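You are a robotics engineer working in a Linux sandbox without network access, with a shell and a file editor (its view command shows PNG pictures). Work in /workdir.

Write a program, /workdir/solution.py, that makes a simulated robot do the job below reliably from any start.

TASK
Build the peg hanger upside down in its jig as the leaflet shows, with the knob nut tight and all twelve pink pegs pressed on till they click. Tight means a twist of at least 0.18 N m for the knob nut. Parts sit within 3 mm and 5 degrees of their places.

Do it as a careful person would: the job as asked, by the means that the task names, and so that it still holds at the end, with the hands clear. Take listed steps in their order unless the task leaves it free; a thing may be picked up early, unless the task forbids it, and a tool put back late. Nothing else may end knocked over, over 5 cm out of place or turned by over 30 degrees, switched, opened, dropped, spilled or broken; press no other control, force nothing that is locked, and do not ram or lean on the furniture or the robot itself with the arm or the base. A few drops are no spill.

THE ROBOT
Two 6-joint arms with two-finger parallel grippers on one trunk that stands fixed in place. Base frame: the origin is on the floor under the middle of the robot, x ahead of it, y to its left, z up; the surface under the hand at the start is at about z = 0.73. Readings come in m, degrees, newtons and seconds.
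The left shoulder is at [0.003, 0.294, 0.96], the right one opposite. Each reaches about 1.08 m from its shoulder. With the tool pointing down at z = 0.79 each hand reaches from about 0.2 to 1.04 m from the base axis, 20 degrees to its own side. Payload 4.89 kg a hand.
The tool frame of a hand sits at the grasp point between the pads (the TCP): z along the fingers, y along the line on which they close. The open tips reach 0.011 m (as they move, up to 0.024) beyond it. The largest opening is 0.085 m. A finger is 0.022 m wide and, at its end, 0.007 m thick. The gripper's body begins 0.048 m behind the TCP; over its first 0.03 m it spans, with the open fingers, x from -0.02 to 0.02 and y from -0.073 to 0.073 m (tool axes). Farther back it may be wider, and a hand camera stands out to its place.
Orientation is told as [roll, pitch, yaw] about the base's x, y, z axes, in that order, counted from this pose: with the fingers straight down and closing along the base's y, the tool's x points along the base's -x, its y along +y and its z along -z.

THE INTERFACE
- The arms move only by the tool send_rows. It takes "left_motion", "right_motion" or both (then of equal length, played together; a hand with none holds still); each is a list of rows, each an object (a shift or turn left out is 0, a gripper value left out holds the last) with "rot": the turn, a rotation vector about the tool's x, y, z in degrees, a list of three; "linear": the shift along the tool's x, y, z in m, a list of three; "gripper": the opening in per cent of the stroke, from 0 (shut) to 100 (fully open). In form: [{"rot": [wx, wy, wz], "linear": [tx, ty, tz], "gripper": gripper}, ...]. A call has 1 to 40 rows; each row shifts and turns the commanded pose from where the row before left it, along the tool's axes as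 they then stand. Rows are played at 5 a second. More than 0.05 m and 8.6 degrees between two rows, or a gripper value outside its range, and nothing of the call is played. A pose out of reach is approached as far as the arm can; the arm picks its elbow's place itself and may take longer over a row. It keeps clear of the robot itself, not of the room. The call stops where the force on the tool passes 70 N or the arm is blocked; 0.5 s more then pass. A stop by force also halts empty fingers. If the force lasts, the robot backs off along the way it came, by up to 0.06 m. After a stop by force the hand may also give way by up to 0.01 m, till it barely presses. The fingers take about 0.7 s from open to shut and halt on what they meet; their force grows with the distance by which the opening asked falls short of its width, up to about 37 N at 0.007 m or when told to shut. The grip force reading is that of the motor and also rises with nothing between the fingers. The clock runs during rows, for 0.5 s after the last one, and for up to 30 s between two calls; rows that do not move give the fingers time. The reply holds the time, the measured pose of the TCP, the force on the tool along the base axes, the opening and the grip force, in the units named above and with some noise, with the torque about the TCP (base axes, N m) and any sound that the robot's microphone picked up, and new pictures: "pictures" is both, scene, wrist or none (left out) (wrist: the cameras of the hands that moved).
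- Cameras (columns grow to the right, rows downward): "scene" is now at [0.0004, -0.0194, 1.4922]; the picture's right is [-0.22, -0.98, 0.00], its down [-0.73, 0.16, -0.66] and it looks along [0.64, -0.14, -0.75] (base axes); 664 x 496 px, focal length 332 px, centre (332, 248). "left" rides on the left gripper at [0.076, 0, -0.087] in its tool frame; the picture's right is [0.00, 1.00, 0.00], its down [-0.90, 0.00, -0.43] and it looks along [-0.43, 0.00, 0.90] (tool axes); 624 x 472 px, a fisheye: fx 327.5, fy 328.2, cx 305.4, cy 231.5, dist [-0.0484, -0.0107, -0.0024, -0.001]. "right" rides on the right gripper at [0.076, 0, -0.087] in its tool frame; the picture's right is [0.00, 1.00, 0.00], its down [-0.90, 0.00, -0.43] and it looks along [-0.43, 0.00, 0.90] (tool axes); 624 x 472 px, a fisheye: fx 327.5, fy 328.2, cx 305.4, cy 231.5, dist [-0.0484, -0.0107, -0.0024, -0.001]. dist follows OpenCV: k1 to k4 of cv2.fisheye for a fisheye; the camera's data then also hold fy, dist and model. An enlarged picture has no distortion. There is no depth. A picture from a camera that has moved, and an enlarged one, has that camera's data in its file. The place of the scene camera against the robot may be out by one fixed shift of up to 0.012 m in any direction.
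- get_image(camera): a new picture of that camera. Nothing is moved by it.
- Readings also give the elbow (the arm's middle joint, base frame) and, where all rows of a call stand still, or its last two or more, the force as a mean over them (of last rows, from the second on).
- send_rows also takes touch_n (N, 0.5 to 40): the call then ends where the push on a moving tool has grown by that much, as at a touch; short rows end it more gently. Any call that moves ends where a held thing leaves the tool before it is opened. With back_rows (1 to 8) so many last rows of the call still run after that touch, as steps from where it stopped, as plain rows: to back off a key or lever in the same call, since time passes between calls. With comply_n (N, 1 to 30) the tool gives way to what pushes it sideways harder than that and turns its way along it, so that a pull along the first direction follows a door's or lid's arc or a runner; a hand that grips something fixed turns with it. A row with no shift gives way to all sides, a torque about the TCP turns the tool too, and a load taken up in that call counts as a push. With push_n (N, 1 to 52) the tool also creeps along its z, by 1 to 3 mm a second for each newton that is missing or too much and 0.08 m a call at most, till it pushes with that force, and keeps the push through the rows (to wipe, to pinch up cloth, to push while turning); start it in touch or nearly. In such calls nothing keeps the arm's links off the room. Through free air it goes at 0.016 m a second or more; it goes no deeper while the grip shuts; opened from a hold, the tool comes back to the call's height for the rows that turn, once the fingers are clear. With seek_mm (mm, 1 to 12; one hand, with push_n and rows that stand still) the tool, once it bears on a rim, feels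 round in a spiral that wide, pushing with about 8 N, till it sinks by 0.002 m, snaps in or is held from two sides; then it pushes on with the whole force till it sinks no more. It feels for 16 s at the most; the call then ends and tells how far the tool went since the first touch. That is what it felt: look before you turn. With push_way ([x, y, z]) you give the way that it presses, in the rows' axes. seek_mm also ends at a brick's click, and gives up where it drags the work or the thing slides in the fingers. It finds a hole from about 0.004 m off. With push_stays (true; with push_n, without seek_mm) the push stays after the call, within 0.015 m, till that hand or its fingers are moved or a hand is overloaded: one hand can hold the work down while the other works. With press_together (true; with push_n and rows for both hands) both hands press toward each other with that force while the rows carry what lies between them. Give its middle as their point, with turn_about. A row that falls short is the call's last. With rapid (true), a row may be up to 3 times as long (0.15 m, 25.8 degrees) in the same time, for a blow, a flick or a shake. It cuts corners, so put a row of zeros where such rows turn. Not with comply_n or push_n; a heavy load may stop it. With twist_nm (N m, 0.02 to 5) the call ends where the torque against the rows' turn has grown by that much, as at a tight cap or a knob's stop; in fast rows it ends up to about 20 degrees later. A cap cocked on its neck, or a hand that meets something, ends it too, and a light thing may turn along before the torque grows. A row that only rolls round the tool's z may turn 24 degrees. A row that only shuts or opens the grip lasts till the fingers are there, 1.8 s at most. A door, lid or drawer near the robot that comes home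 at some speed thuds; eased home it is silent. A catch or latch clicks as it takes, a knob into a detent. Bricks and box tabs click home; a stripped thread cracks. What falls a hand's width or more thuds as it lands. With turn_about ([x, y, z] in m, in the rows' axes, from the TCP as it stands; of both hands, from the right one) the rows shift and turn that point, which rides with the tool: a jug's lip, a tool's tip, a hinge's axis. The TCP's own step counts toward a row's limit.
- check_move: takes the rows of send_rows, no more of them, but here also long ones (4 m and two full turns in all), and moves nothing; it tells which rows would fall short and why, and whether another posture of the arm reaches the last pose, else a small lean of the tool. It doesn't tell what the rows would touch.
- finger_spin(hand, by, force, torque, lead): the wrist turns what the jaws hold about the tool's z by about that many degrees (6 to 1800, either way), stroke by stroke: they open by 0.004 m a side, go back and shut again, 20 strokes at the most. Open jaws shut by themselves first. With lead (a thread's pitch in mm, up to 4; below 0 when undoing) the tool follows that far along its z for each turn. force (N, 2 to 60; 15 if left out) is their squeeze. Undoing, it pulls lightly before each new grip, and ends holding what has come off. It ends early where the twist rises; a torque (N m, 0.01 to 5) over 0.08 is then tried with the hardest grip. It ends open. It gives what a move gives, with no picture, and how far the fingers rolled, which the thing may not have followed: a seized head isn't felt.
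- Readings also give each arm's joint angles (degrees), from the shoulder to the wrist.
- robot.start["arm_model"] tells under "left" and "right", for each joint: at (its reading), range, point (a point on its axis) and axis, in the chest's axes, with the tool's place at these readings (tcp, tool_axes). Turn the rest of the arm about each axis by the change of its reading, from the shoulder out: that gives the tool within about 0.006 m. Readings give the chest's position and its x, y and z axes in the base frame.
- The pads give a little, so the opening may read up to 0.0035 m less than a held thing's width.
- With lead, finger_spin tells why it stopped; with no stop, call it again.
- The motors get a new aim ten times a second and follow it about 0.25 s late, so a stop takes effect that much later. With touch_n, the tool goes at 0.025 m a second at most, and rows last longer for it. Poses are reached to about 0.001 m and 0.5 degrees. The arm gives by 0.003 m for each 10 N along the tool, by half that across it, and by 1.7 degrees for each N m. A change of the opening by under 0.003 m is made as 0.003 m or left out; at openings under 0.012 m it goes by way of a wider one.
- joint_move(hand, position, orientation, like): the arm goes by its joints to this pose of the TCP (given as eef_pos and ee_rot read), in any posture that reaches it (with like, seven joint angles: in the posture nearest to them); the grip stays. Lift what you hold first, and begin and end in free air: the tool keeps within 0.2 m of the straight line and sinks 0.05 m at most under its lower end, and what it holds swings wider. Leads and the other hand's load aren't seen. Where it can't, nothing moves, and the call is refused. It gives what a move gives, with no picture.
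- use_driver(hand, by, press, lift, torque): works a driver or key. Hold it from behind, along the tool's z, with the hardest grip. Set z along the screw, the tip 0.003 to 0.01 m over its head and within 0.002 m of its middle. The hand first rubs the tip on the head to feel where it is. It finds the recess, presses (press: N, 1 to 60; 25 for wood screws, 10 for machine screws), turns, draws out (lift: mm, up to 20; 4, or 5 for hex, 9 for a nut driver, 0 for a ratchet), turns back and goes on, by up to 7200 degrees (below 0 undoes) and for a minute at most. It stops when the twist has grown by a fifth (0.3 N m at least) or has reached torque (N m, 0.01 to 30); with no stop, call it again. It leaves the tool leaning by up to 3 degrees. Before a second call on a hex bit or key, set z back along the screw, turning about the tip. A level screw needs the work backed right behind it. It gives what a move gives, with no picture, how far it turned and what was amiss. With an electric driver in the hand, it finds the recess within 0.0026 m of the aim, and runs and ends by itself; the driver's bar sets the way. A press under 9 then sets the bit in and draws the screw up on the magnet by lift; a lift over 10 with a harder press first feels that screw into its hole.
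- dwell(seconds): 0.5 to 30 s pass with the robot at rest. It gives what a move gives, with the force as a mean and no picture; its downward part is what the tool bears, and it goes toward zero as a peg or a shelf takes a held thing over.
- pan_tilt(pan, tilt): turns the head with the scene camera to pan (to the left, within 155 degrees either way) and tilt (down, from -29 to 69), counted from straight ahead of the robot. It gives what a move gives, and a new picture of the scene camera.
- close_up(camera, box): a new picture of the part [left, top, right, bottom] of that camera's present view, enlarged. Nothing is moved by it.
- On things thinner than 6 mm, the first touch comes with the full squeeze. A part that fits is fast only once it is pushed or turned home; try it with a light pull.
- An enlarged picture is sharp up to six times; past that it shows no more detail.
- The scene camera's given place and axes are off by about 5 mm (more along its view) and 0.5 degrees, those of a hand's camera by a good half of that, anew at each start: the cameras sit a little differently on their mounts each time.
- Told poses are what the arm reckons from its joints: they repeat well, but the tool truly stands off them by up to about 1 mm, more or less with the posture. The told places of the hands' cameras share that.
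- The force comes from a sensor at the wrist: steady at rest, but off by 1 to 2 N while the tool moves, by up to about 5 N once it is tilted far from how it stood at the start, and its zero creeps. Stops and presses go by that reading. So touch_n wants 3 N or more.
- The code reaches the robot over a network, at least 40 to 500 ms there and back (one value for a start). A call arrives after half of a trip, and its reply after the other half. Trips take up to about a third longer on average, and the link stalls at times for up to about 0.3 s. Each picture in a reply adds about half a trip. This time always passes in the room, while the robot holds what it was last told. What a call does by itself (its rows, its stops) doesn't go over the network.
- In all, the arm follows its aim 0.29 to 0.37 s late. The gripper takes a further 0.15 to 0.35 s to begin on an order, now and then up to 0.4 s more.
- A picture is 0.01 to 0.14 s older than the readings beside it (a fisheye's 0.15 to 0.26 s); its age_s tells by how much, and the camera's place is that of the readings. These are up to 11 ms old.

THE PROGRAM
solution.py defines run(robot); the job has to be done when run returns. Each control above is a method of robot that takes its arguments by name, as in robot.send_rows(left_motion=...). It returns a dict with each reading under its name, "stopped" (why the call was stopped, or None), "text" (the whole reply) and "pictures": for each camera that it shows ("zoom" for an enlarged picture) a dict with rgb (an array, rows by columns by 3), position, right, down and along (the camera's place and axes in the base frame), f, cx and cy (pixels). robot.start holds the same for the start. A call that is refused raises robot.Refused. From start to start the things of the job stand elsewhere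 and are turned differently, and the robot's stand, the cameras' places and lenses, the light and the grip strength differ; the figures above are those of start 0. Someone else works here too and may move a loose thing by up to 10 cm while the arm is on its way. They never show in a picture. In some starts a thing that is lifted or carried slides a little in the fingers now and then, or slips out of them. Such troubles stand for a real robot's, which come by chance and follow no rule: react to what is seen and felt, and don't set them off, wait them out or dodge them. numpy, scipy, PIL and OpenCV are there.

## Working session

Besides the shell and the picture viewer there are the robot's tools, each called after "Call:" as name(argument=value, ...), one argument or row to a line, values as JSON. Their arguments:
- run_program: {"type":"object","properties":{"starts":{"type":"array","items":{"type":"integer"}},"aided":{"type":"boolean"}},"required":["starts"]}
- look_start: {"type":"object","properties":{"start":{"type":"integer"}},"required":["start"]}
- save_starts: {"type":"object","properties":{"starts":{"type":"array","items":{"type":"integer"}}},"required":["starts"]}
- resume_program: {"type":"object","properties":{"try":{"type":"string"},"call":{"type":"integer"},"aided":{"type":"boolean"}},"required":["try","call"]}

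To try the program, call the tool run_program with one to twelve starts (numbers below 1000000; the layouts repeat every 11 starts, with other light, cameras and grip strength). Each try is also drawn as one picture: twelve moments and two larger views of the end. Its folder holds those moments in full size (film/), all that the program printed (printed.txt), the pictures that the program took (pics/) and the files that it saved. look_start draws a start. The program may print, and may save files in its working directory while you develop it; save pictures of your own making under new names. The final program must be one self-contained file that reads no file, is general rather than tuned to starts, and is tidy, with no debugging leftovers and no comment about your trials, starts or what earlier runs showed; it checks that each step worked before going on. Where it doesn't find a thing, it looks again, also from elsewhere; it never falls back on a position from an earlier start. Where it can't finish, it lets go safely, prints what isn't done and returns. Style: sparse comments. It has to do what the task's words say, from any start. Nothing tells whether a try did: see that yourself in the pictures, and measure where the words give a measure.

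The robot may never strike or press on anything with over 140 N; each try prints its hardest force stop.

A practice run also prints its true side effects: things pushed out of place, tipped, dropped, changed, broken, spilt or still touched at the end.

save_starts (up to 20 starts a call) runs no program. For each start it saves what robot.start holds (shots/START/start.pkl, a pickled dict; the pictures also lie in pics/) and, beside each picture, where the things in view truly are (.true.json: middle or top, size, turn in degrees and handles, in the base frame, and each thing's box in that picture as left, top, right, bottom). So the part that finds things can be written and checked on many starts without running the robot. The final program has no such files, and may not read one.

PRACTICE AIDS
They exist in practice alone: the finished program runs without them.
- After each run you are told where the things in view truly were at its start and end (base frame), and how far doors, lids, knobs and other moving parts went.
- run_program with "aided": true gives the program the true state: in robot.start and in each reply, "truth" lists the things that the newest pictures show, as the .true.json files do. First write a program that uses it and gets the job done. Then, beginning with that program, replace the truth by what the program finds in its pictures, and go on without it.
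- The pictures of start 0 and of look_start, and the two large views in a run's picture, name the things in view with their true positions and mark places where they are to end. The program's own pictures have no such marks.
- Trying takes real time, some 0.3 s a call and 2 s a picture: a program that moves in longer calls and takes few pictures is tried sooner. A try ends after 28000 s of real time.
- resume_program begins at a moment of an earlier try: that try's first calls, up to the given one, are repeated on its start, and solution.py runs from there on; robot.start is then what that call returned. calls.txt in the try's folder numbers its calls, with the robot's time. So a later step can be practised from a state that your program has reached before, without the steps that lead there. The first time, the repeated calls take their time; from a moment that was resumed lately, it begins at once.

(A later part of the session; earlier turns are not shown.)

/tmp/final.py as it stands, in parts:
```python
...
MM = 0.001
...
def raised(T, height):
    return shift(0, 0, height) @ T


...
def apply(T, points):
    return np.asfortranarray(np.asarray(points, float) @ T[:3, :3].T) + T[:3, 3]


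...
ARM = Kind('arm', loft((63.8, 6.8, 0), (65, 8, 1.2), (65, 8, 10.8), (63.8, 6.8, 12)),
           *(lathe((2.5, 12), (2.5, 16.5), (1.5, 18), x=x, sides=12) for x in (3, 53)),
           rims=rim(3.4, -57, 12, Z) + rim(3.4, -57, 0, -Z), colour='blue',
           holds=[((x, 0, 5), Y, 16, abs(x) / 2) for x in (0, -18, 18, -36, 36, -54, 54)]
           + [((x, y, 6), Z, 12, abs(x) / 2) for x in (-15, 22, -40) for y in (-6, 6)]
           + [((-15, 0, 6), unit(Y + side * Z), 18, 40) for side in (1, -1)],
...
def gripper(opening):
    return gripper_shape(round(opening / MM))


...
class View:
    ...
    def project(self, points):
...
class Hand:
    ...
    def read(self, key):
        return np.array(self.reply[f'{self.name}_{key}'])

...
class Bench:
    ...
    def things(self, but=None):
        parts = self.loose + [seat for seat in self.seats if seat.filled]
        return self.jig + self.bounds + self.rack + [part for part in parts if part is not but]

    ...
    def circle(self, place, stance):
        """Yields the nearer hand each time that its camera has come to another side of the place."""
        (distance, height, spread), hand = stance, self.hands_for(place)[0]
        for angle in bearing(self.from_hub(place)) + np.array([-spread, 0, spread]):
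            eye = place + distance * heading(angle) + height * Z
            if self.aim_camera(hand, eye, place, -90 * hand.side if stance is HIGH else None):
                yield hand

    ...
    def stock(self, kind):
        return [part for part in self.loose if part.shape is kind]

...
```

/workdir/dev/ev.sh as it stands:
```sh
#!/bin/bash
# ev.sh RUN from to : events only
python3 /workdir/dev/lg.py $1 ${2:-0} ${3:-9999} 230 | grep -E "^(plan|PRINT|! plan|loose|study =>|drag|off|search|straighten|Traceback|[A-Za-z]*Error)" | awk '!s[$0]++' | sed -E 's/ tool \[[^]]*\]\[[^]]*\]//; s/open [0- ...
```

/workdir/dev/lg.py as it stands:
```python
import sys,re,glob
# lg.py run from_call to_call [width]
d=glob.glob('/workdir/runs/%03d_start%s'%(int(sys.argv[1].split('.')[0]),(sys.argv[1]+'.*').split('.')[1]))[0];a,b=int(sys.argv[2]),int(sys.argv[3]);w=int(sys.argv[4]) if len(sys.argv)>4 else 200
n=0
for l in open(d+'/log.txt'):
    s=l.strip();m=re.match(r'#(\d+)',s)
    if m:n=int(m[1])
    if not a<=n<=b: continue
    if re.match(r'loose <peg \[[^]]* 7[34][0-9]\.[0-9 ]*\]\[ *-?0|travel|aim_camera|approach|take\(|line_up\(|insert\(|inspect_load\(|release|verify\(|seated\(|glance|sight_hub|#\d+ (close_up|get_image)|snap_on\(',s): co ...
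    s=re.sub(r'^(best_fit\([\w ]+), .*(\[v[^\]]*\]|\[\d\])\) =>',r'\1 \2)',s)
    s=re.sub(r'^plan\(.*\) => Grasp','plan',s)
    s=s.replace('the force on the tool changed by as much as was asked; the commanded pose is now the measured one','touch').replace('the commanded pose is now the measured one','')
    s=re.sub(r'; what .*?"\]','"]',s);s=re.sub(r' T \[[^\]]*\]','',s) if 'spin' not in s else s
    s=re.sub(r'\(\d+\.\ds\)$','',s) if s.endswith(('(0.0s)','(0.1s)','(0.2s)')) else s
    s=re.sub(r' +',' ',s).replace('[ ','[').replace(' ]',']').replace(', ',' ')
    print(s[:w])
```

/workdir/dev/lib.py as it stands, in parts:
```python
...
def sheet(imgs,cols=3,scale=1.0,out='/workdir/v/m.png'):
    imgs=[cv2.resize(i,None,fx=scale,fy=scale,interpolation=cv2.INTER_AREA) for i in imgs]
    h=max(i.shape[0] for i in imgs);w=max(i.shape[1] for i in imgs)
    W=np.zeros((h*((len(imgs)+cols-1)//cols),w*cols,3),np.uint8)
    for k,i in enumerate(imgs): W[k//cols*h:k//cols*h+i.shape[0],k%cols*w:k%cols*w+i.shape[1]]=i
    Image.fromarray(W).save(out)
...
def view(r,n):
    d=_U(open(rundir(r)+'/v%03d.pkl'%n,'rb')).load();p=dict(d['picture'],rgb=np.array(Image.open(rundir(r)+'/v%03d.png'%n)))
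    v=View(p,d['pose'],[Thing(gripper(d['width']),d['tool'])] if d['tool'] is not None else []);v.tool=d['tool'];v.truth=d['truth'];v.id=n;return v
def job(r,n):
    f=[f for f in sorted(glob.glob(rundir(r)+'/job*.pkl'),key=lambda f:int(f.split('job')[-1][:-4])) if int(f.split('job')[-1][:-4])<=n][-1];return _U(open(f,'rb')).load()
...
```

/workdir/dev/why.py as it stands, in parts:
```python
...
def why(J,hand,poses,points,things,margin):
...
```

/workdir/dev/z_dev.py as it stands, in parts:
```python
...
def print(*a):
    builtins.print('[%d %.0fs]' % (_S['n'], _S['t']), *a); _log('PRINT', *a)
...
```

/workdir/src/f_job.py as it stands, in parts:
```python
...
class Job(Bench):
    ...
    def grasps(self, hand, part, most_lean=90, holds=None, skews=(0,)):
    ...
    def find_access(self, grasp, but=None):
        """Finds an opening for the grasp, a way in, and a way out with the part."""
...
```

View /workdir/runs/032_start48/film.png

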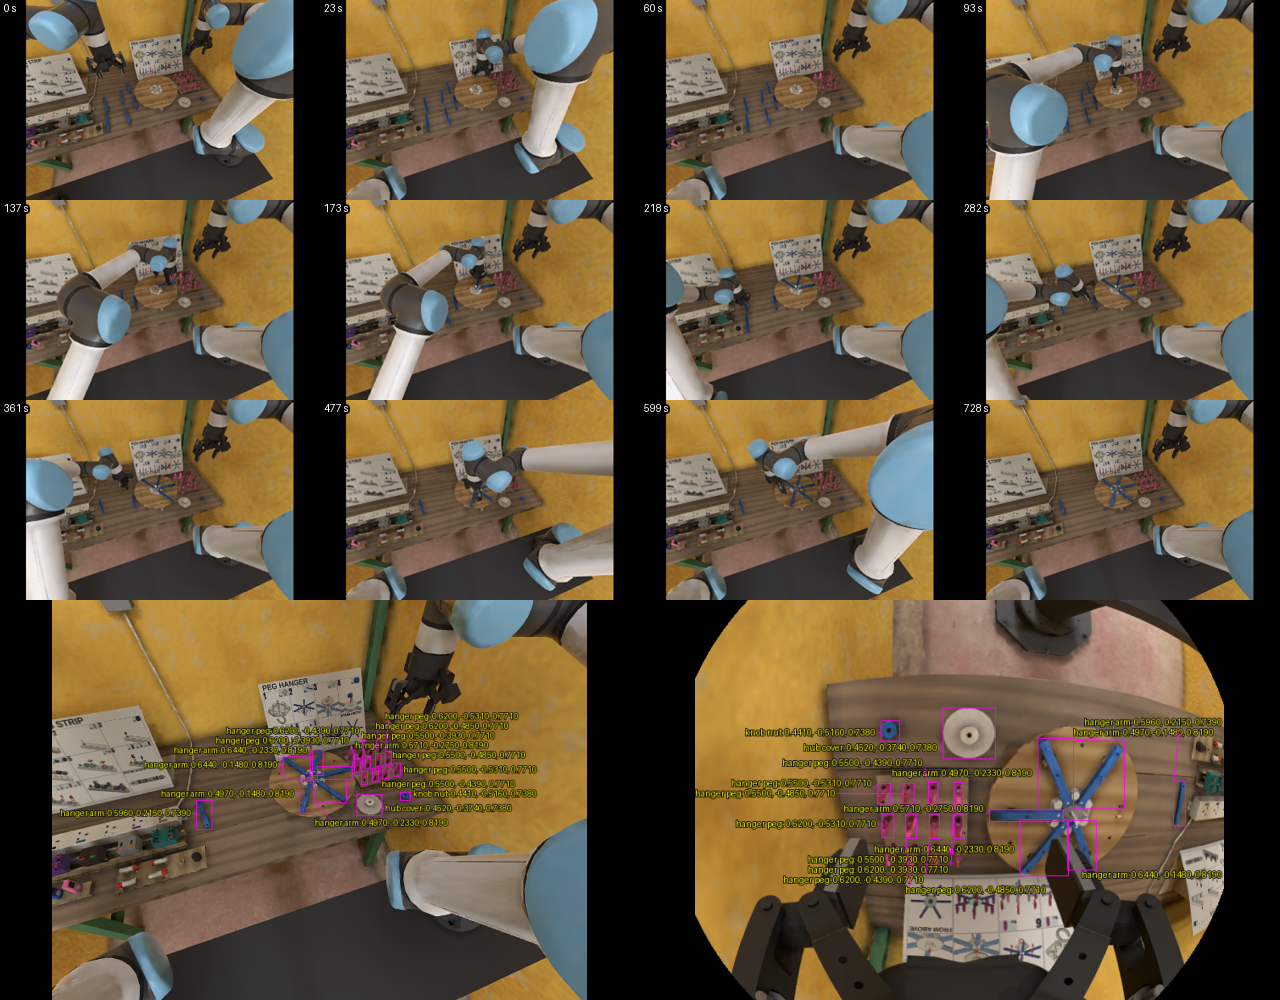

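```bash
cd /workdir && cat dev/lib.py dev/pl.py && cat > /tmp/t1.py <<'E'
exec(open('/workdir/dev/why.py').read())
J=job('32.48',9999)
p=J.stock(ARM)[0]
c=Counter()
for h in J.hands:
    h.failures=[]
    for g in J.grasps(h,p):
        c[h.name,why(J,h,[raised(g.pose,3*MM)],gripper(g.width).skin,J.things(p),3*MM), J.find_access(g)]+=1
print(c)
E
python3 /tmp/t1.py; ls runs/032_start48 | head -80 | tr '\n' ' '; ls shots | tr '\n' ' '
```

```text
import glob,pickle,sys,time,json,os
from PIL import Image
for f in sorted(glob.glob('/workdir/src/[a-y]_*.py')): exec(compile(open(f).read(),f,'exec'))
np.set_printoptions(precision=2,suppress=True,linewidth=200)
M0={}
for h,t,w in(('right',[0.033,0.383,1.045],[-0.269,0.33,-0.119]),('left',[3.709,-1.661,1.397],[0.062,0.299,-0.496])):
    M0[h]=shift(np.array([76,0,-87])*MM+np.array(t)*MM)@turn(w)@turn(Y,-25.5)@turn(Z,90)
def old(name,hand,opening):
    d=pickle.load(open('/workdir/runs/'+name+'.pkl','rb'));d['rgb']=np.array(Image.open('/workdir/runs/'+name+'.png'))
    tool=d['pose']@inv(M0[hand]);v=View(d,d['pose'],[Thing(gripper(opening),tool)]);v.tool=tool;return v
def draw(v,items,things=(),text='',img=None,k=1):
    img=cv2.resize(v.rgb,None,fx=k,fy=k,interpolation=cv2.INTER_CUBIC) if img is None else img
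    for shape,pose in items:
        p,n,o=edges_in(v,shape,pose,things)
        for q,oo in zip((v.project(p)+.5)*k-.5,o): cv2.circle(img,tuple(int(round(c*16)) for c in q),14,(0,255,0) if oo else (255,255,0),-1,cv2.LINE_AA,4)
    if text: cv2.putText(img,text,(4,18),0,.6,(255,255,255),2)
    return img
def sheet(imgs,cols=3,scale=1.0,out='/workdir/v/m.png'):
    imgs=[cv2.resize(i,None,fx=scale,fy=scale,interpolation=cv2.INTER_AREA) for i in imgs]
    h=max(i.shape[0] for i in imgs);w=max(i.shape[1] for i in imgs)
    W=np.zeros((h*((len(imgs)+cols-1)//cols),w*cols,3),np.uint8)
    for k,i in enumerate(imgs): W[k//cols*h:k//cols*h+i.shape[0],k%cols*w:k%cols*w+i.shape[1]]=i
    Image.fromarray(W).save(out)
def show(T): return '%s %s'%(T[:3,3]*1000,Rotation.from_matrix(T[:3,:3]).as_euler('xyz',degrees=True))
_SHAPES={k:v for k,v in globals().items() if isinstance(v,Shape)}
class _U(pickle.Unpickler):
    def persistent_load(s,k): return np.zeros(k,np.uint8) if isinstance(k,tuple) else None if k=='robot' else globals()[k.replace('class ','')]
def rundir(r): r=str(r);return glob.glob('/workdir/runs/%03d_start%s'%(int(r.split('.')[0]),(r+'.*').split('.')[1]))[0]
def view(r,n):
    d=_U(open(rundir(r)+'/v%03d.pkl'%n,'rb')).load();p=dict(d['picture'],rgb=np.array(Image.open(rundir(r)+'/v%03d.png'%n)))
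    v=View(p,d['pose'],[Thing(gripper(d['width']),d['tool'])] if d['tool'] is not None else []);v.tool=d['tool'];v.truth=d['truth'];v.id=n;return v
def job(r,n):
    f=[f for f in sorted(glob.glob(rundir(r)+'/job*.pkl'),key=lambda f:int(f.split('job')[-1][:-4])) if int(f.split('job')[-1][:-4])<=n][-1];return _U(open(f,'rb')).load()
def crop(v,items,H=700,m=25,things=(),text=''):
    px=np.vstack([v.project(apply(P,s.corners)) for s,P in items]);lo=np.maximum(px.min(0).astype(int)-m,0);hi=px.max(0).astype(int)+m
    k=min(H/max(hi-lo),6);im=draw(v,items,things,k=k)[int(lo[1]*k):int(hi[1]*k),int(lo[0]*k):int(hi[0]*k)].copy()
    if text: cv2.putText(im,text,(4,18),0,.6,(255,255,255),2)
    return im
def pose(p,e):
    P=shift(np.array(p)*MM);P[:3,:3]=Rotation.from_euler('xyz',e,degrees=True).as_matrix();return P
def oldjob(r,n):
    J=job(r,n)
    if not hasattr(J,'bounds'):
        s=int(rundir(r).split('start')[1]);d=pickle.load(open(f'/workdir/shots/{s}/start.pkl','rb'));v=View(d['pictures']['scene']);j=jig_places(v,0.81)[0]
        _,L=best_fit(LEAFLET,[leaflet_place(v,shift(j-0.08*Z))],[v],(15,15,.1,.01,.3,20),14*MM,[Thing(DISC,shift(j))],pivot=0*Z)
        J.leaflet=upright(L[:3,3]-j,bearing(L[:,0]));J.lay_out(J.hub.pose);J.front=J.hub.pose[0,3]-0.2
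    return J
def gs(g): return '%s w%.0f lean %.0f at %s aside %s -> %s %s'%(g.hand.name,g.width*1000,lean_of(g.pose),apply(inv(g.part.pose),apply(g.pose,tip_reach(g.width)*Z))*1000,((g.exit or g.entry[::-1])[-1]-g.pose)[:3,3]*1000,'seat' if g.seat else 'spot',show(g.target))
KEEP_OUT=NEIGHBOUR
Hand.failures=[]
import warnings;warnings.simplefilter('ignore')
def _setstate(s, d):
    s.__dict__.update({k: v for k, v in d.items() if k != 'pose'})
    if 'pose' in d: s.pose = d['pose']
Thing.__setstate__ = _setstate
Solid.__setstate__ = lambda s, d: s.__dict__.update(d, extent=extent_of(d['corners']))
exec(open('/workdir/dev/lib.py').read())
def solve(J,p,seats,verbose=False):
    J.loose.append(p);out=[];t=time.time()
    for _ in range(5):
        try: g=J.plan([p],seats)
        except Setback as e: out.append('NO WAY');break
        out.append('%s%.0f/%.0f%s'%(g.hand.name[0],lean_of(g.pose),lean_of(g.target@inv(g.held)),'seat' if g.seat else 'drag' if not g.width else 't%.0f'%tilt(g.target))+('' if g.square else '*%.0f'%norm(rotvec(g.pose@g.held@inv(p.pose)))))
        if verbose: print(gs(g))
        if g.seat: break
        p.pose=g.target
        if p.shape in (ARM,COVER) and 30<tilt(p.pose)<50: p.pose=upright((*p.centre[:2],J.frame[2,3]),bearing(p.pose[:,0]))
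    J.loose.remove(p);return ' '.join(out)+' %.0fs'%(time.time()-t)
Counter({('left', 'NEIGHBOUR', False): 201, ('right', 'NEIGHBOUR', False): 124, ('left', 'TOP', False): 14, ('right', 'TOP', False): 14, ('right', 'ok', False): 8, ('left', 'ok', False): 4, ('left', 'limb-NEIGHBOUR', False): 4})
calls.txt film film.png job041.pkl job054.pkl job067.pkl job080.pkl job087.pkl job094.pkl job107.pkl job124.pkl job131.pkl job148.pkl job161.pkl job167.pkl job174.pkl job180.pkl job187.pkl job193.pkl job200.pkl job207.pkl job213.pkl job220.pkl job227.pkl job233.pkl job240.pkl job247.pkl job253.pkl job260.pkl log.txt pics printed.txt solution.py v000.pkl v000.png v001.pkl v001.png v004.pkl v004.png v009.pkl v009.png v011.pkl v011.png v013.pkl v013.png v015.pkl v015.png v017.pkl v017.png v019.pkl v019.png v021.pkl v021.png v024.pkl v024.png v029.pkl v029.png v031.pkl v031.png v033.pkl v033.png v035.pkl v035.png v037.pkl v037.png v039.pkl v039.png v041.pkl v041.png v043.pkl v043.png v049.pkl v049.png v054.pkl v054.png v056.pkl v056.png v062.pkl v062.png v067.pkl 0 1 10 11 12 13 14 15 16 17 18 19 2 20 21 22 23 24 25 26 27 28 29 3 30 4 5 6 7 8 9 
```

```bash
cd /workdir && cat > /tmp/t2.py <<'E'
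exec(open('/workdir/dev/why.py').read())
ims=[]
for n in (89,91,93):
    try: v=view('32.48',n)
    except Exception as e: 
        v=view('32.48',n+1)
    J=job('32.48',9999)
    im=v.rgb.copy()
    for y,c in ((0.41,(255,0,0)),(0.48,(0,255,0)),(0.55,(0,255,255))):
        px=v.project(apply(J.frame,[(x,y,0) for x in np.arange(-0.25,0.3,0.01)]))
        for q in px: cv2.circle(im,tuple(q.round().astype(int)),1,c,-1)
    ims.append(im)
sheet(ims,2,1.3)
E
python3 /tmp/t2.py
```

```text
(no output)
```

View /workdir/v/m.png

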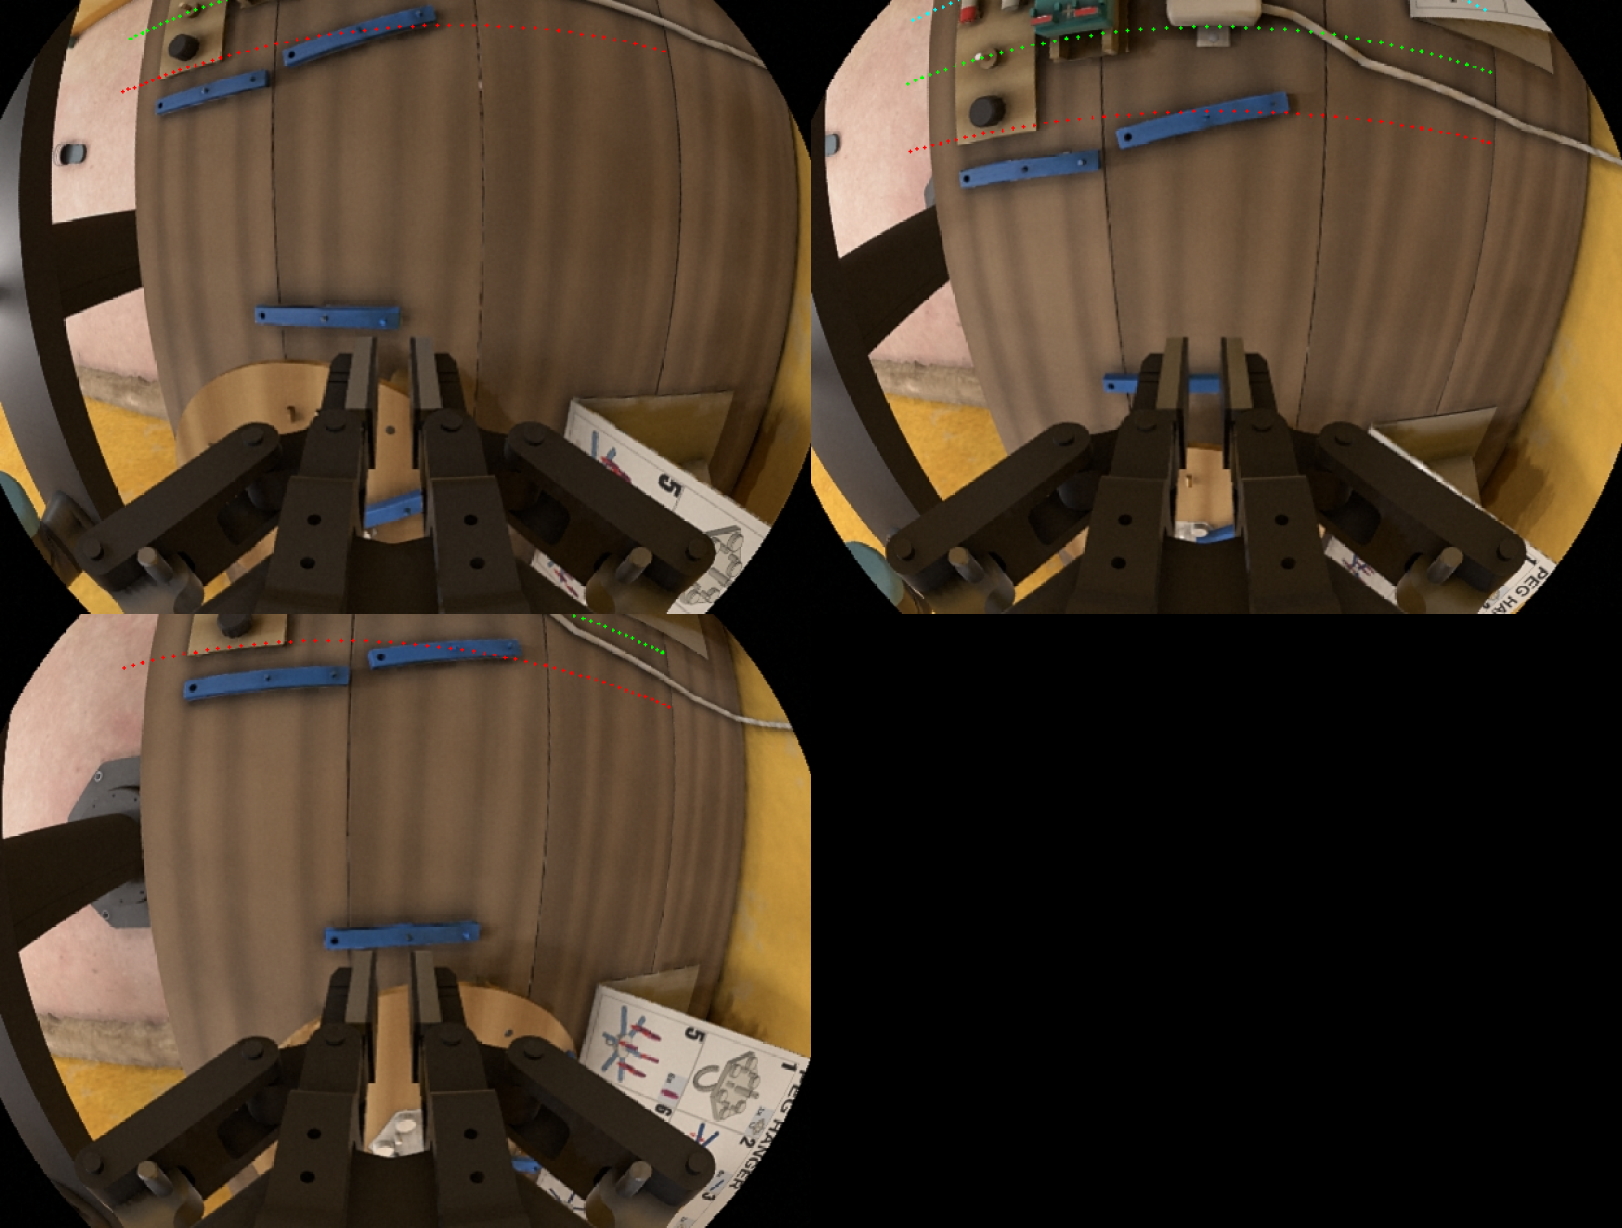

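```bash
cd /workdir && python3 dev/lg.py 32.48 112 119 260 | cut -c1-260; python3 dev/lg.py 32.48 82 88 260; dev/ev.sh 32.46 | cut -c1-200 | head -120
```

```text
#112 l 31 t 300.3 [0.5421 0.0178 0.8111] [-0.1 15.0 105.2] F [-0.85 0.46 0.12] w 0.0 23.0
best_fit(arm [v113]) [0.9471 [563.2 -22.9 728.9][-0.3 -0.1 0.2]] 
plan(left <arm [563.2 -22.9 728.9][-0.3 -0.1 0.2]> tool [608.9 -25. 766.6][0. -15. -105.] lean 15 open 0 aside [25. 43.3 5.] -> spot [588.2 20.4 728.9][-0.3 -0.1 0.2]) (1.2s)
#114 l 31 t 309.7 [0.6339 0.0186 0.8112] [-0.1 -14.8 -104.8] F [-1.69 0.82 0.18] w 0.0 23.2
drag(Grasp(left <arm [563.2 -22.9 728.9][-0.3 -0.1 0.2]> tool [608.9 -25. 766.6][0. -15. -105.] lean 15 open 0 aside [25. 43.3 5.] -> spot [588.2 20.4 728.9][-0.3 -0.1 0.2]))
#115 l 1 t 311.0 [0.634 0.0185 0.8012] [-0.1 -14.8 -104.8] F [-1.0 1.1 0.2] w 0.0 23.3
#116 l 20 {'touch_n': 4} t 315.8 [0.6099 -0.024 0.7722] [-0.1 -14.8 -104.8] F [-1.0 1.8 0.8] w 0.0 23.1 STOP ["stopped in row 20 (left hand): the force on the tool changed by as much as was asked; the commanded pose now lies on the row's line as far along as t
#117 l 16 {'push_n': 8 'push_way': [0.26 0.0 0.97] 'touch_n': 14} t 320.1 [0.6337 0.0183 0.7555] [0.0 -15.1 -104.9] F [-2.5 -1.9 4.3] w 0.0 22.8
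#118 l 9 t 322.9 [0.634 0.0188 0.8092] [0.0 -15.0 -104.9] F [-1.6 0.8 -0.5] w 0.0 22.7
study(<arm [588.2 20.4 728.9][-0.3 -0.1 0.2]>)
#119 l 14 t 326.9 [0.5982 0.0171 0.8518] [-1.5 -9.7 -165.2] F [-0.41 0.22 0.21] w 0.0 22.7
best_fit(arm [v82]) [0.9363 [609.1 186.5 729.5][0.1 0.1 7.5]] 
plan(left <arm [609.1 186.5 729.5][0.1 0.1 7.5]> tool [609.1 186.4 755.1][0.1 0. 7.5] lean 0 open 0.034 aside [0. 0. 22.] -> seat [496.6 -232.6 809.4][0. 0. -150.]) 
seize(Grasp(left <arm [609.1 186.5 729.5][0.1 0.1 7.5]> tool [609.1 186.4 755.1][0.1 0. 7.5] lean 0 open 0.034 aside [0. 0. 22.] -> seat [496.6 -232.6 809.4][0. 0. -150.]))
#83 l 1 t 212.7 [0.6097 0.1867 0.8069] [0.1 0.0 7.3] F [-0.8 0.0 0.7] w 0.0341 0.0
#84 l 7 {'touch_n': 6} t 216.1 [0.6096 0.1867 0.7555] [0.1 0.0 7.3] F [-0.1 0.0 0.4] w 0.0341 0.0
#85 l 1 t 218.0 [0.6096 0.1867 0.7555] [0.1 0.0 7.3] F [-0.02 0.12 0.39] w 0.0161 28.2
#86 l 6 {'touch_n': 18} t 220.3 [0.6098 0.1867 0.7773] [0.1 0.0 7.3] F [-0.3 0.3 -0.7] w 0.0161 28.7
#87 l 25 t 222.6 [0.5917 0.1197 0.8865] [0.1 0.2 -17.8] F [0.0 1.1 0.3] w 0.0 23.7 STOP ['heard: thud' 'stopped in row 7 (left hand): the held thing left the tool; '] {'heard': 'thud'}
! travel Setback('the arm slipped out of the fingers')
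! line_up Setback('the arm slipped out of the fingers')
! insert Setback('the arm slipped out of the fingers')
! fit_part Setback('the arm slipped out of the fingers')
PRINT Trying again: the arm slipped out of the fingers.
recover([6])
let_go(left)
#88 l 1 t 224.1 [0.5916 0.1198 0.8865] [0.1 0.2 -17.9] F [-0.11 0.88 0.23] w 0.0099 0.1
survey([591.5 119.9 729.4])
loose <cover [383.6 -335.1 731.3][0.8 0.1 68.1]>
loose <knob nut [430.8 -486.2 730.2][0.2 -0.1 144.9]>
loose <arm [613.6 164.2 731.1][-0.3 0.1 16.2]>
loose <arm [636.1 106.3 730.8][-0.4 0.1 -0.3]>
loose <arm [413.7 19.3 729.9][-0. -0.1 2.9]>
loose <arm [428.1 121.8 730.6][-0.2 0.1 -24.4]>
loose <arm [385.3 214.4 730.9][0.1 -0.1 7.6]>
loose <arm [663. 61.2 730.2][0.1 0.1 9.5]>
plan(left <arm [663. 61.2 730.2][0.1 0.1 9.5]> lean 0 aside [0. 0. 22.] -> seat [520.2 -225.1 810.][0. 0. -90.]) (0.4s)
plan(left <arm [662.9 60.7 730.4][0. 0.3 9.5]> lean 0 aside [0. 0. 22.] -> seat [520.2 -225.1 810.][0. 0. -90.]) 
PRINT Trying again: the arm slipped out of the fingers.
loose <arm [577.7 -164.3 817.7][-91.5 -0.4 -88.1]>
study => 0.9115 (1.8s)
plan(right <arm [577.4 -164.5 817.4][-91. -0.2 -87.9]> lean 1 aside [0. 0. 22.] -> spot [663. 52.2 744.][-90. 0. 0.]) (0.5s)
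study => 0.7651 (1.9s)
plan(left <arm [662.4 51.9 740.][-109.3 -0.3 0.1]> lean 19 aside [0. 0. 22.] -> spot [663. 67. 747.3][-40. 0. 180.]) 
plan(left <arm [662.4 53.1 741.][-109.6 -0.3 0.2]> lean 20 aside [0. 0. 22.] -> spot [663. 67. 747.3][-40. 0. 180.]) 
PRINT Trying again: the arm was not gripped.
loose <arm [661.7 48. 739.6][-87.6 -0.3 -1.1]>
study => 0.8096 (1.9s)
plan(left <arm [662.6 59.3 737.6][89.5 -0.1 -1.1]> lean 1 aside [0. 0. 22.] -> spot [663. 67. 747.3][40. 0. 0.]) (0.4s)
study => 0.7896 (2.1s)
plan(left <arm [663.1 58.8 738.2][94.6 -0.1 -2.1]> lean 5 aside [0. 0. 22.] -> spot [663. 67. 747.3][40. 0. 0.]) (0.4s)
study => 0.8807 (2.1s)
plan(left <arm [664.6 50.3 737.4][-91.1 -0.3 4.7]> lean 10 aside [0. 0. 22.] -> spot [663. 67. 747.3][-40. 0. 180.]) (0.6s)
study => 0.9019 (1.8s)
plan(left <arm [663.7 60. 737.2][-89. 0.1 178.8]> lean 10 aside [0. 0. 22.] -> spot [663. 67. 747.3][-40. 0. 180.]) (0.4s)
study => 0.9104 (1.7s)
plan(left <arm [662.9 59.8 737.8][-89.2 0.2 177.7]> lean 10 aside [0. 0. 22.] -> spot [663. 67. 747.3][-40. 0. 180.]) (0.4s)
study => 0.9043 (1.8s)
plan(left <arm [662.6 59.4 737.5][-89. 0.2 177.1]> lean 10 aside [0. 0. 22.] -> spot [663. 67. 747.3][-40. 0. 180.]) (0.4s)
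study => 0.9182 (2.3s)
plan(left <arm [662.9 59.6 737.5][-89.1 0.2 177.9]> lean 10 aside [0. 0. 22.] -> spot [663. 67. 747.3][-40. 0. 180.]) (0.6s)
study => 0.9025 (2.6s)
plan(left <arm [662.5 58.6 737.2][-89.1 0.3 177.6]> lean 10 aside [0. 0. 22.] -> spot [663. 67. 747.3][-40. 0. 180.]) (0.6s)
study => 0.9006 (2.0s)
plan(left <arm [663.6 70.6 730.1][0.1 0.1 177.6]> lean 10 aside [0. 0. 22.] -> seat [520.2 -225.1 810.][0. 0. -90.]) 
plan(left <arm [663.4 70.3 729.7][0.1 0.2 177.6]> lean 0 aside [0. 0. 22.] -> seat [446.6 -182.6 810.][0. 0. -150.]) 
off [-0.5 0.2 0.1][0.1 0.6 0.1]
plan(left <arm [428.1 121.8 730.6][-0.2 0.1 -24.4]> lean 0 aside [0. 0. 22.] -> seat [520.2 -225.1 810.][0. 0. -90.]) 
plan(left <arm [429. 121.3 730.3][-0.2 0.4 -24.5]> lean 0 aside [0. 0. 22.] -> seat [593.8 -182.5 810.][0. 0. -30.]) 
off [-0.6 0. 0.6][-0. 0.9 0.2]
plan(left <arm [636.1 106.3 730.8][-0.4 0.1 -0.3]> lean 0 aside [0. 0. 22.] -> seat [520.2 -225.1 810.][0. 0. -90.]) (0.3s)
PRINT Trying again: the arm is not where it was.
loose <arm [640.8 155. 731.6][-0.7 -0.8 5.2]>
loose <arm [613. 171.9 730.6][-0.1 0. 10.2]>
plan(left <arm [385.3 214.4 730.9][0.1 -0.1 7.6]> lean 0 aside [0. 0. 22.] -> seat [520.2 -225.1 810.][0. 0. -90.]) 
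plan(left <arm [385.5 213.9 730.3][0.1 0.2 7.5]> lean 0 aside [0. 0. 22.] -> seat [520.2 -225.1 810.][0. 0. -90.]) 
off [-0.4 0.5 0.3][0.8 1.1 0.1]
plan(left <arm [413.7 19.3 729.9][-0. -0.1 2.9]> lean 20 aside [0. 0. 22.] -> seat [593.7 -97.5 810.][0. 0. 30.]) (0.3s)
plan(left <arm [414.2 18.9 730.4][-0. -0. 2.7]> lean 10 aside [0. 0. 22.] -> seat [593.7 -97.5 810.][0. 0. 30.]) 
plan(left <arm [414. 18.9 730.3][0. -0.2 2.7]> lean 20 aside [0. 0. 22.] -> seat [593.7 -97.5 810.][0. 0. 30.]) 
plan(left <arm [414. 18.8 730.3][-0. 0.1 2.7]> lean 20 aside [0. 0. 22.] -> seat [593.7 -97.5 810.][0. 0. 30.]) 
off [-0.7 -0.4 1.][-0.2 0.7 0.1]
plan(left <arm [640.8 155. 731.6][-0.7 -0.8 5.2]> lean 1 aside [0. 0. 22.] -> seat [520.1 -55.1 810.][0. 0. 90.]) 
off [0.7 -0.2 0.][-0.1 0.1 -0.3]
plan(left <arm [613. 171.9 730.6][-0.1 0. 10.2]> lean 0 aside [0. 0. 22.] -> seat [446.5 -97.6 810.][0. 0. 150.]) 
plan(left <arm [612.8 173.4 730.5][-0.1 0.3 8.4]> lean 0 aside [0. 0. 22.] -> seat [446.5 -97.6 810.][0. 0. 150.]) 
off [-0.6 -0. -0.7][-0.1 0.1 -0.]
off [1.3 0.1 -0.1][1.8 0.3 0.1]
off [1.3 -1. -0.9][1. 0.1 -0.]
off [-0.9 -0.5 0.][1.6 0.1 -0.1]
off [-1.2 -0.1 -0.7][0.6 0.2 0.2]
off [-0.1 1. -1.7][-0.9 0.5 0.2]
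off [1.4 0.9 -0.6][-1.7 -1.1 0.2]
plan(right <cover [383.6 -335.1 731.3][0.8 0.1 68.1]> lean 0 aside [0. 0. 22.] -> seat [520.2 -140.1 822.][0. 0. 120.]) 
plan(right <cover [383.2 -334.7 730.3][0.1 0. 68.4]> lean 0 aside [0. 0. 22.] -> seat [520.2 -140.1 822.][0. 0. 90.]) 
off [0.1 0.2 0.5][-0.1 -0.5 -0.1]
off [0.4 0.1 1.1][-0.2 -0.3 0.5]
plan(right <knob nut [430.8 -486.2 730.2][0.2 -0.1 144.9]> lean 10 aside [0. 0. 22.] -> seat [520.2 -140.1 846.5][0. 0. -180.]) 
plan(right <knob nut [429.9 -486. 730.3][0.2 -0.1 145.1]> lean 10 aside [0. 0. 22.] -> seat [520.2 -140.1 846.5][0. 0. -180.]) 
off [-0.5 0.7 0.5][1.3 0.6 30.1]
off [0.4 0.2 -0.][-0.8 -0. 29.7]
off [-0.5 0.7 1.1][0.9 0.2 2.3]
plan(right <peg [500.3 -343.2 740.5][0. -0. 90.4]> lean 0 aside [0. 0. 22.] -> seat [521.1 -50.7 822.][0. 0. 90.]) (0.7s)
plan(right <peg [499.9 -343.1 740.3][-0.1 0. 90.1]> lean 0 aside [0. 0. 22.] -> seat [521.1 -50.7 822.][0. 0. 90.]) 
off [-0.7 0.4 0.2][0.2 -0.2 0.5]
plan(right <peg [570.8 -343.5 740.8][-0. -0. 84.6]> lean 0 aside [0. 0. 22.] -> seat [445. -96.1 822.][0. 0. 149.9]) (0.7s)
plan(right <peg [570. -342.9 740.6][-0.1 0.1 89.8]> lean 0 aside [0. 0. 22.] -> seat [445. -96.1 822.][0. 0. 149.9]) 
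off [0.8 0.2 0.][-0. -0.1 0.3]
plan(right <peg [640. -343.3 740.8][-0. -0. 93.9]> lean 0 aside [0. 0. 22.] -> seat [597.4 -95.3 822.][0. 0. -149.9]) (0.6s)
plan(right <peg [639.8 -343. 740.4][-0.1 0.1 90.1]> lean 0 aside [0. 0. 22.] -> seat [444.9 -183.5 822.][0. 0. 30.2]) 
off [0.7 -0.4 0.2][0.1 -0.2 0.1]
plan(right <peg [500.6 -388.9 739.3][0. -0. 89.8]> lean 0 aside [0. 0. 22.] -> seat [597.4 -95.3 822.][0. 0. 30.1]) (0.5s)
plan(right <peg [499.8 -389.3 739.4][-0. -0. 90.]> lean 0 aside [0. 0. 22.] -> seat [597.4 -95.3 822.][0. 0. -149.9]) 
off [-1.2 -0.5 -0.][0.1 0.4 0.2]
plan(right <peg [570.5 -388.9 740.1][-0. -0. 88.8]> lean 0 aside [0. 0. 22.] -> seat [598. -184. 822.][0. 0. 150.2]) (0.4s)
plan(right <peg [569.9 -389.3 740.1][-0.1 0. 89.9]> lean 0 aside [0. 0. 22.] -> seat [598. -184. 822.][0. 0. 150.2]) 
off [-0.7 -0.7 0.1][-0.2 0.4 0.4]
plan(right <peg [640.2 -388.9 739.5][0. 0. -86.6]> lean 0 aside [0. 0. 22.] -> seat [521.2 -228. 822.][0. 0. -89.7]) (0.3s)
plan(right <peg [640.2 -389.4 739.5][0.1 0. -90.4]> lean 0 aside [0. 0. 22.] -> seat [521.2 -228. 822.][0. 0. -89.7]) 
off [-0.3 -0.9 0.1][-0.3 -0.2 0.7]
off [-1.2 -0.6 -0.][-0. 0.4 0.2]
off [-1.3 0.7 -0.3][0.1 -0.4 0.2]
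off [0.3 0.9 -0.1][0.1 0.1 0.]
off [0.6 0.4 -0.1][-0.2 0.2 0.9]
off [0.2 -1. -0.1][-0.5 0.2 0.7]
off [-0.6 -1.2 -0.][-0.3 0.5 0.3]
plan(right <peg [498.2 -434.2 730.5][-0.1 0. 110.4]> lean 0 aside [0. 0. 22.] -> seat [521.1 -0.7 822.][0. 0. 90.]) (0.3s)
plan(right <peg [502.3 -438.3 730.4][-0.2 0.1 97.7]> lean 0 aside [0. 0. 22.] -> seat [521.1 -0.7 822.][0. 0. 90.]) 
off [-0.7 0.4 0.3][-0.5 -0.7 1.2]
plan(right <peg [570.4 -434.9 740.1][-0. 0. 90.1]> lean 10 aside [0. 0. 22.] -> seat [401.7 -71. 822.][0. 0. 149.9]) (0.3s)
plan(right <peg [570.1 -435. 740.][-0.1 0. 90.2]> lean 10 aside [0. 0. 22.] -> seat [401.7 -71. 822.][0. 0. 149.9]) 
off [0.7 -0. 0.][-0. 0.1 0.4]
plan(right <peg [639.7 -435. 741.1][0. 0. 91.6]> lean 10 aside [0. 0. 22.] -> seat [640.7 -70.2 822.][0. 0. -149.9]) (0.3s)
plan(right <peg [640.1 -435.1 740.8][-0.2 0.2 90.2]> lean 10 aside [0. 0. 22.] -> seat [640.7 -70.2 822.][0. 0. -149.9]) 
off [-0.6 -0.4 -0.][-0. 0.1 -0.1]
plan(right <peg [499.9 -480.9 737.8][-0. 0. 82.6]> lean 10 aside [0. 0. 22.] -> seat [401.7 -208.6 822.][0. 0. -149.8]) 
plan(right <peg [499.6 -482.1 738.3][-0.1 -0.2 87.4]> lean 10 aside [0. 0. 22.] -> seat [641.4 -208.8 822.][0. 0. 150.2]) 
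off [-0.4 -0.2 -0.][0.1 -0. -0.1]
plan(right <peg [570.4 -481. 737.6][0. 0. -86.4]> lean 20 aside [0. 0. 22.] -> seat [401.7 -208.6 822.][0. 0. 30.2]) 
plan(right <peg [570.2 -482.2 738.4][0.1 0.2 -90.3]> lean 20 aside [0. 0. 22.] -> seat [401.7 -208.6 822.][0. 0. 30.2]) 
off [0.5 0.7 0.1][-0.1 0.5 -0.1]
plan(right <peg [640.4 -480.6 740.4][0. 0. -87.2]> lean 20 aside [0. 0. 22.] -> seat [521.5 -278. 822.][0. 0. 90.3]) 
plan(right <peg [640.2 -480.9 740.2][0.2 -0.1 -89.8]> lean 20 aside [0. 0. 22.] -> seat [521.5 -278. 822.][0. 0. 90.3]) 
off [0.2 -0.1 -0.][0.4 0.6 -0.4]
off [-0.8 -0.1 -0.][0.1 0.3 0.2]
off [-0.8 0.6 -0.3][0.2 -0.2 0.4]
off [0.4 0.5 -0.1][0.2 0.1 -0.]
off [0.3 0.1 -0.1][-0.1 -0. 0.6]
```

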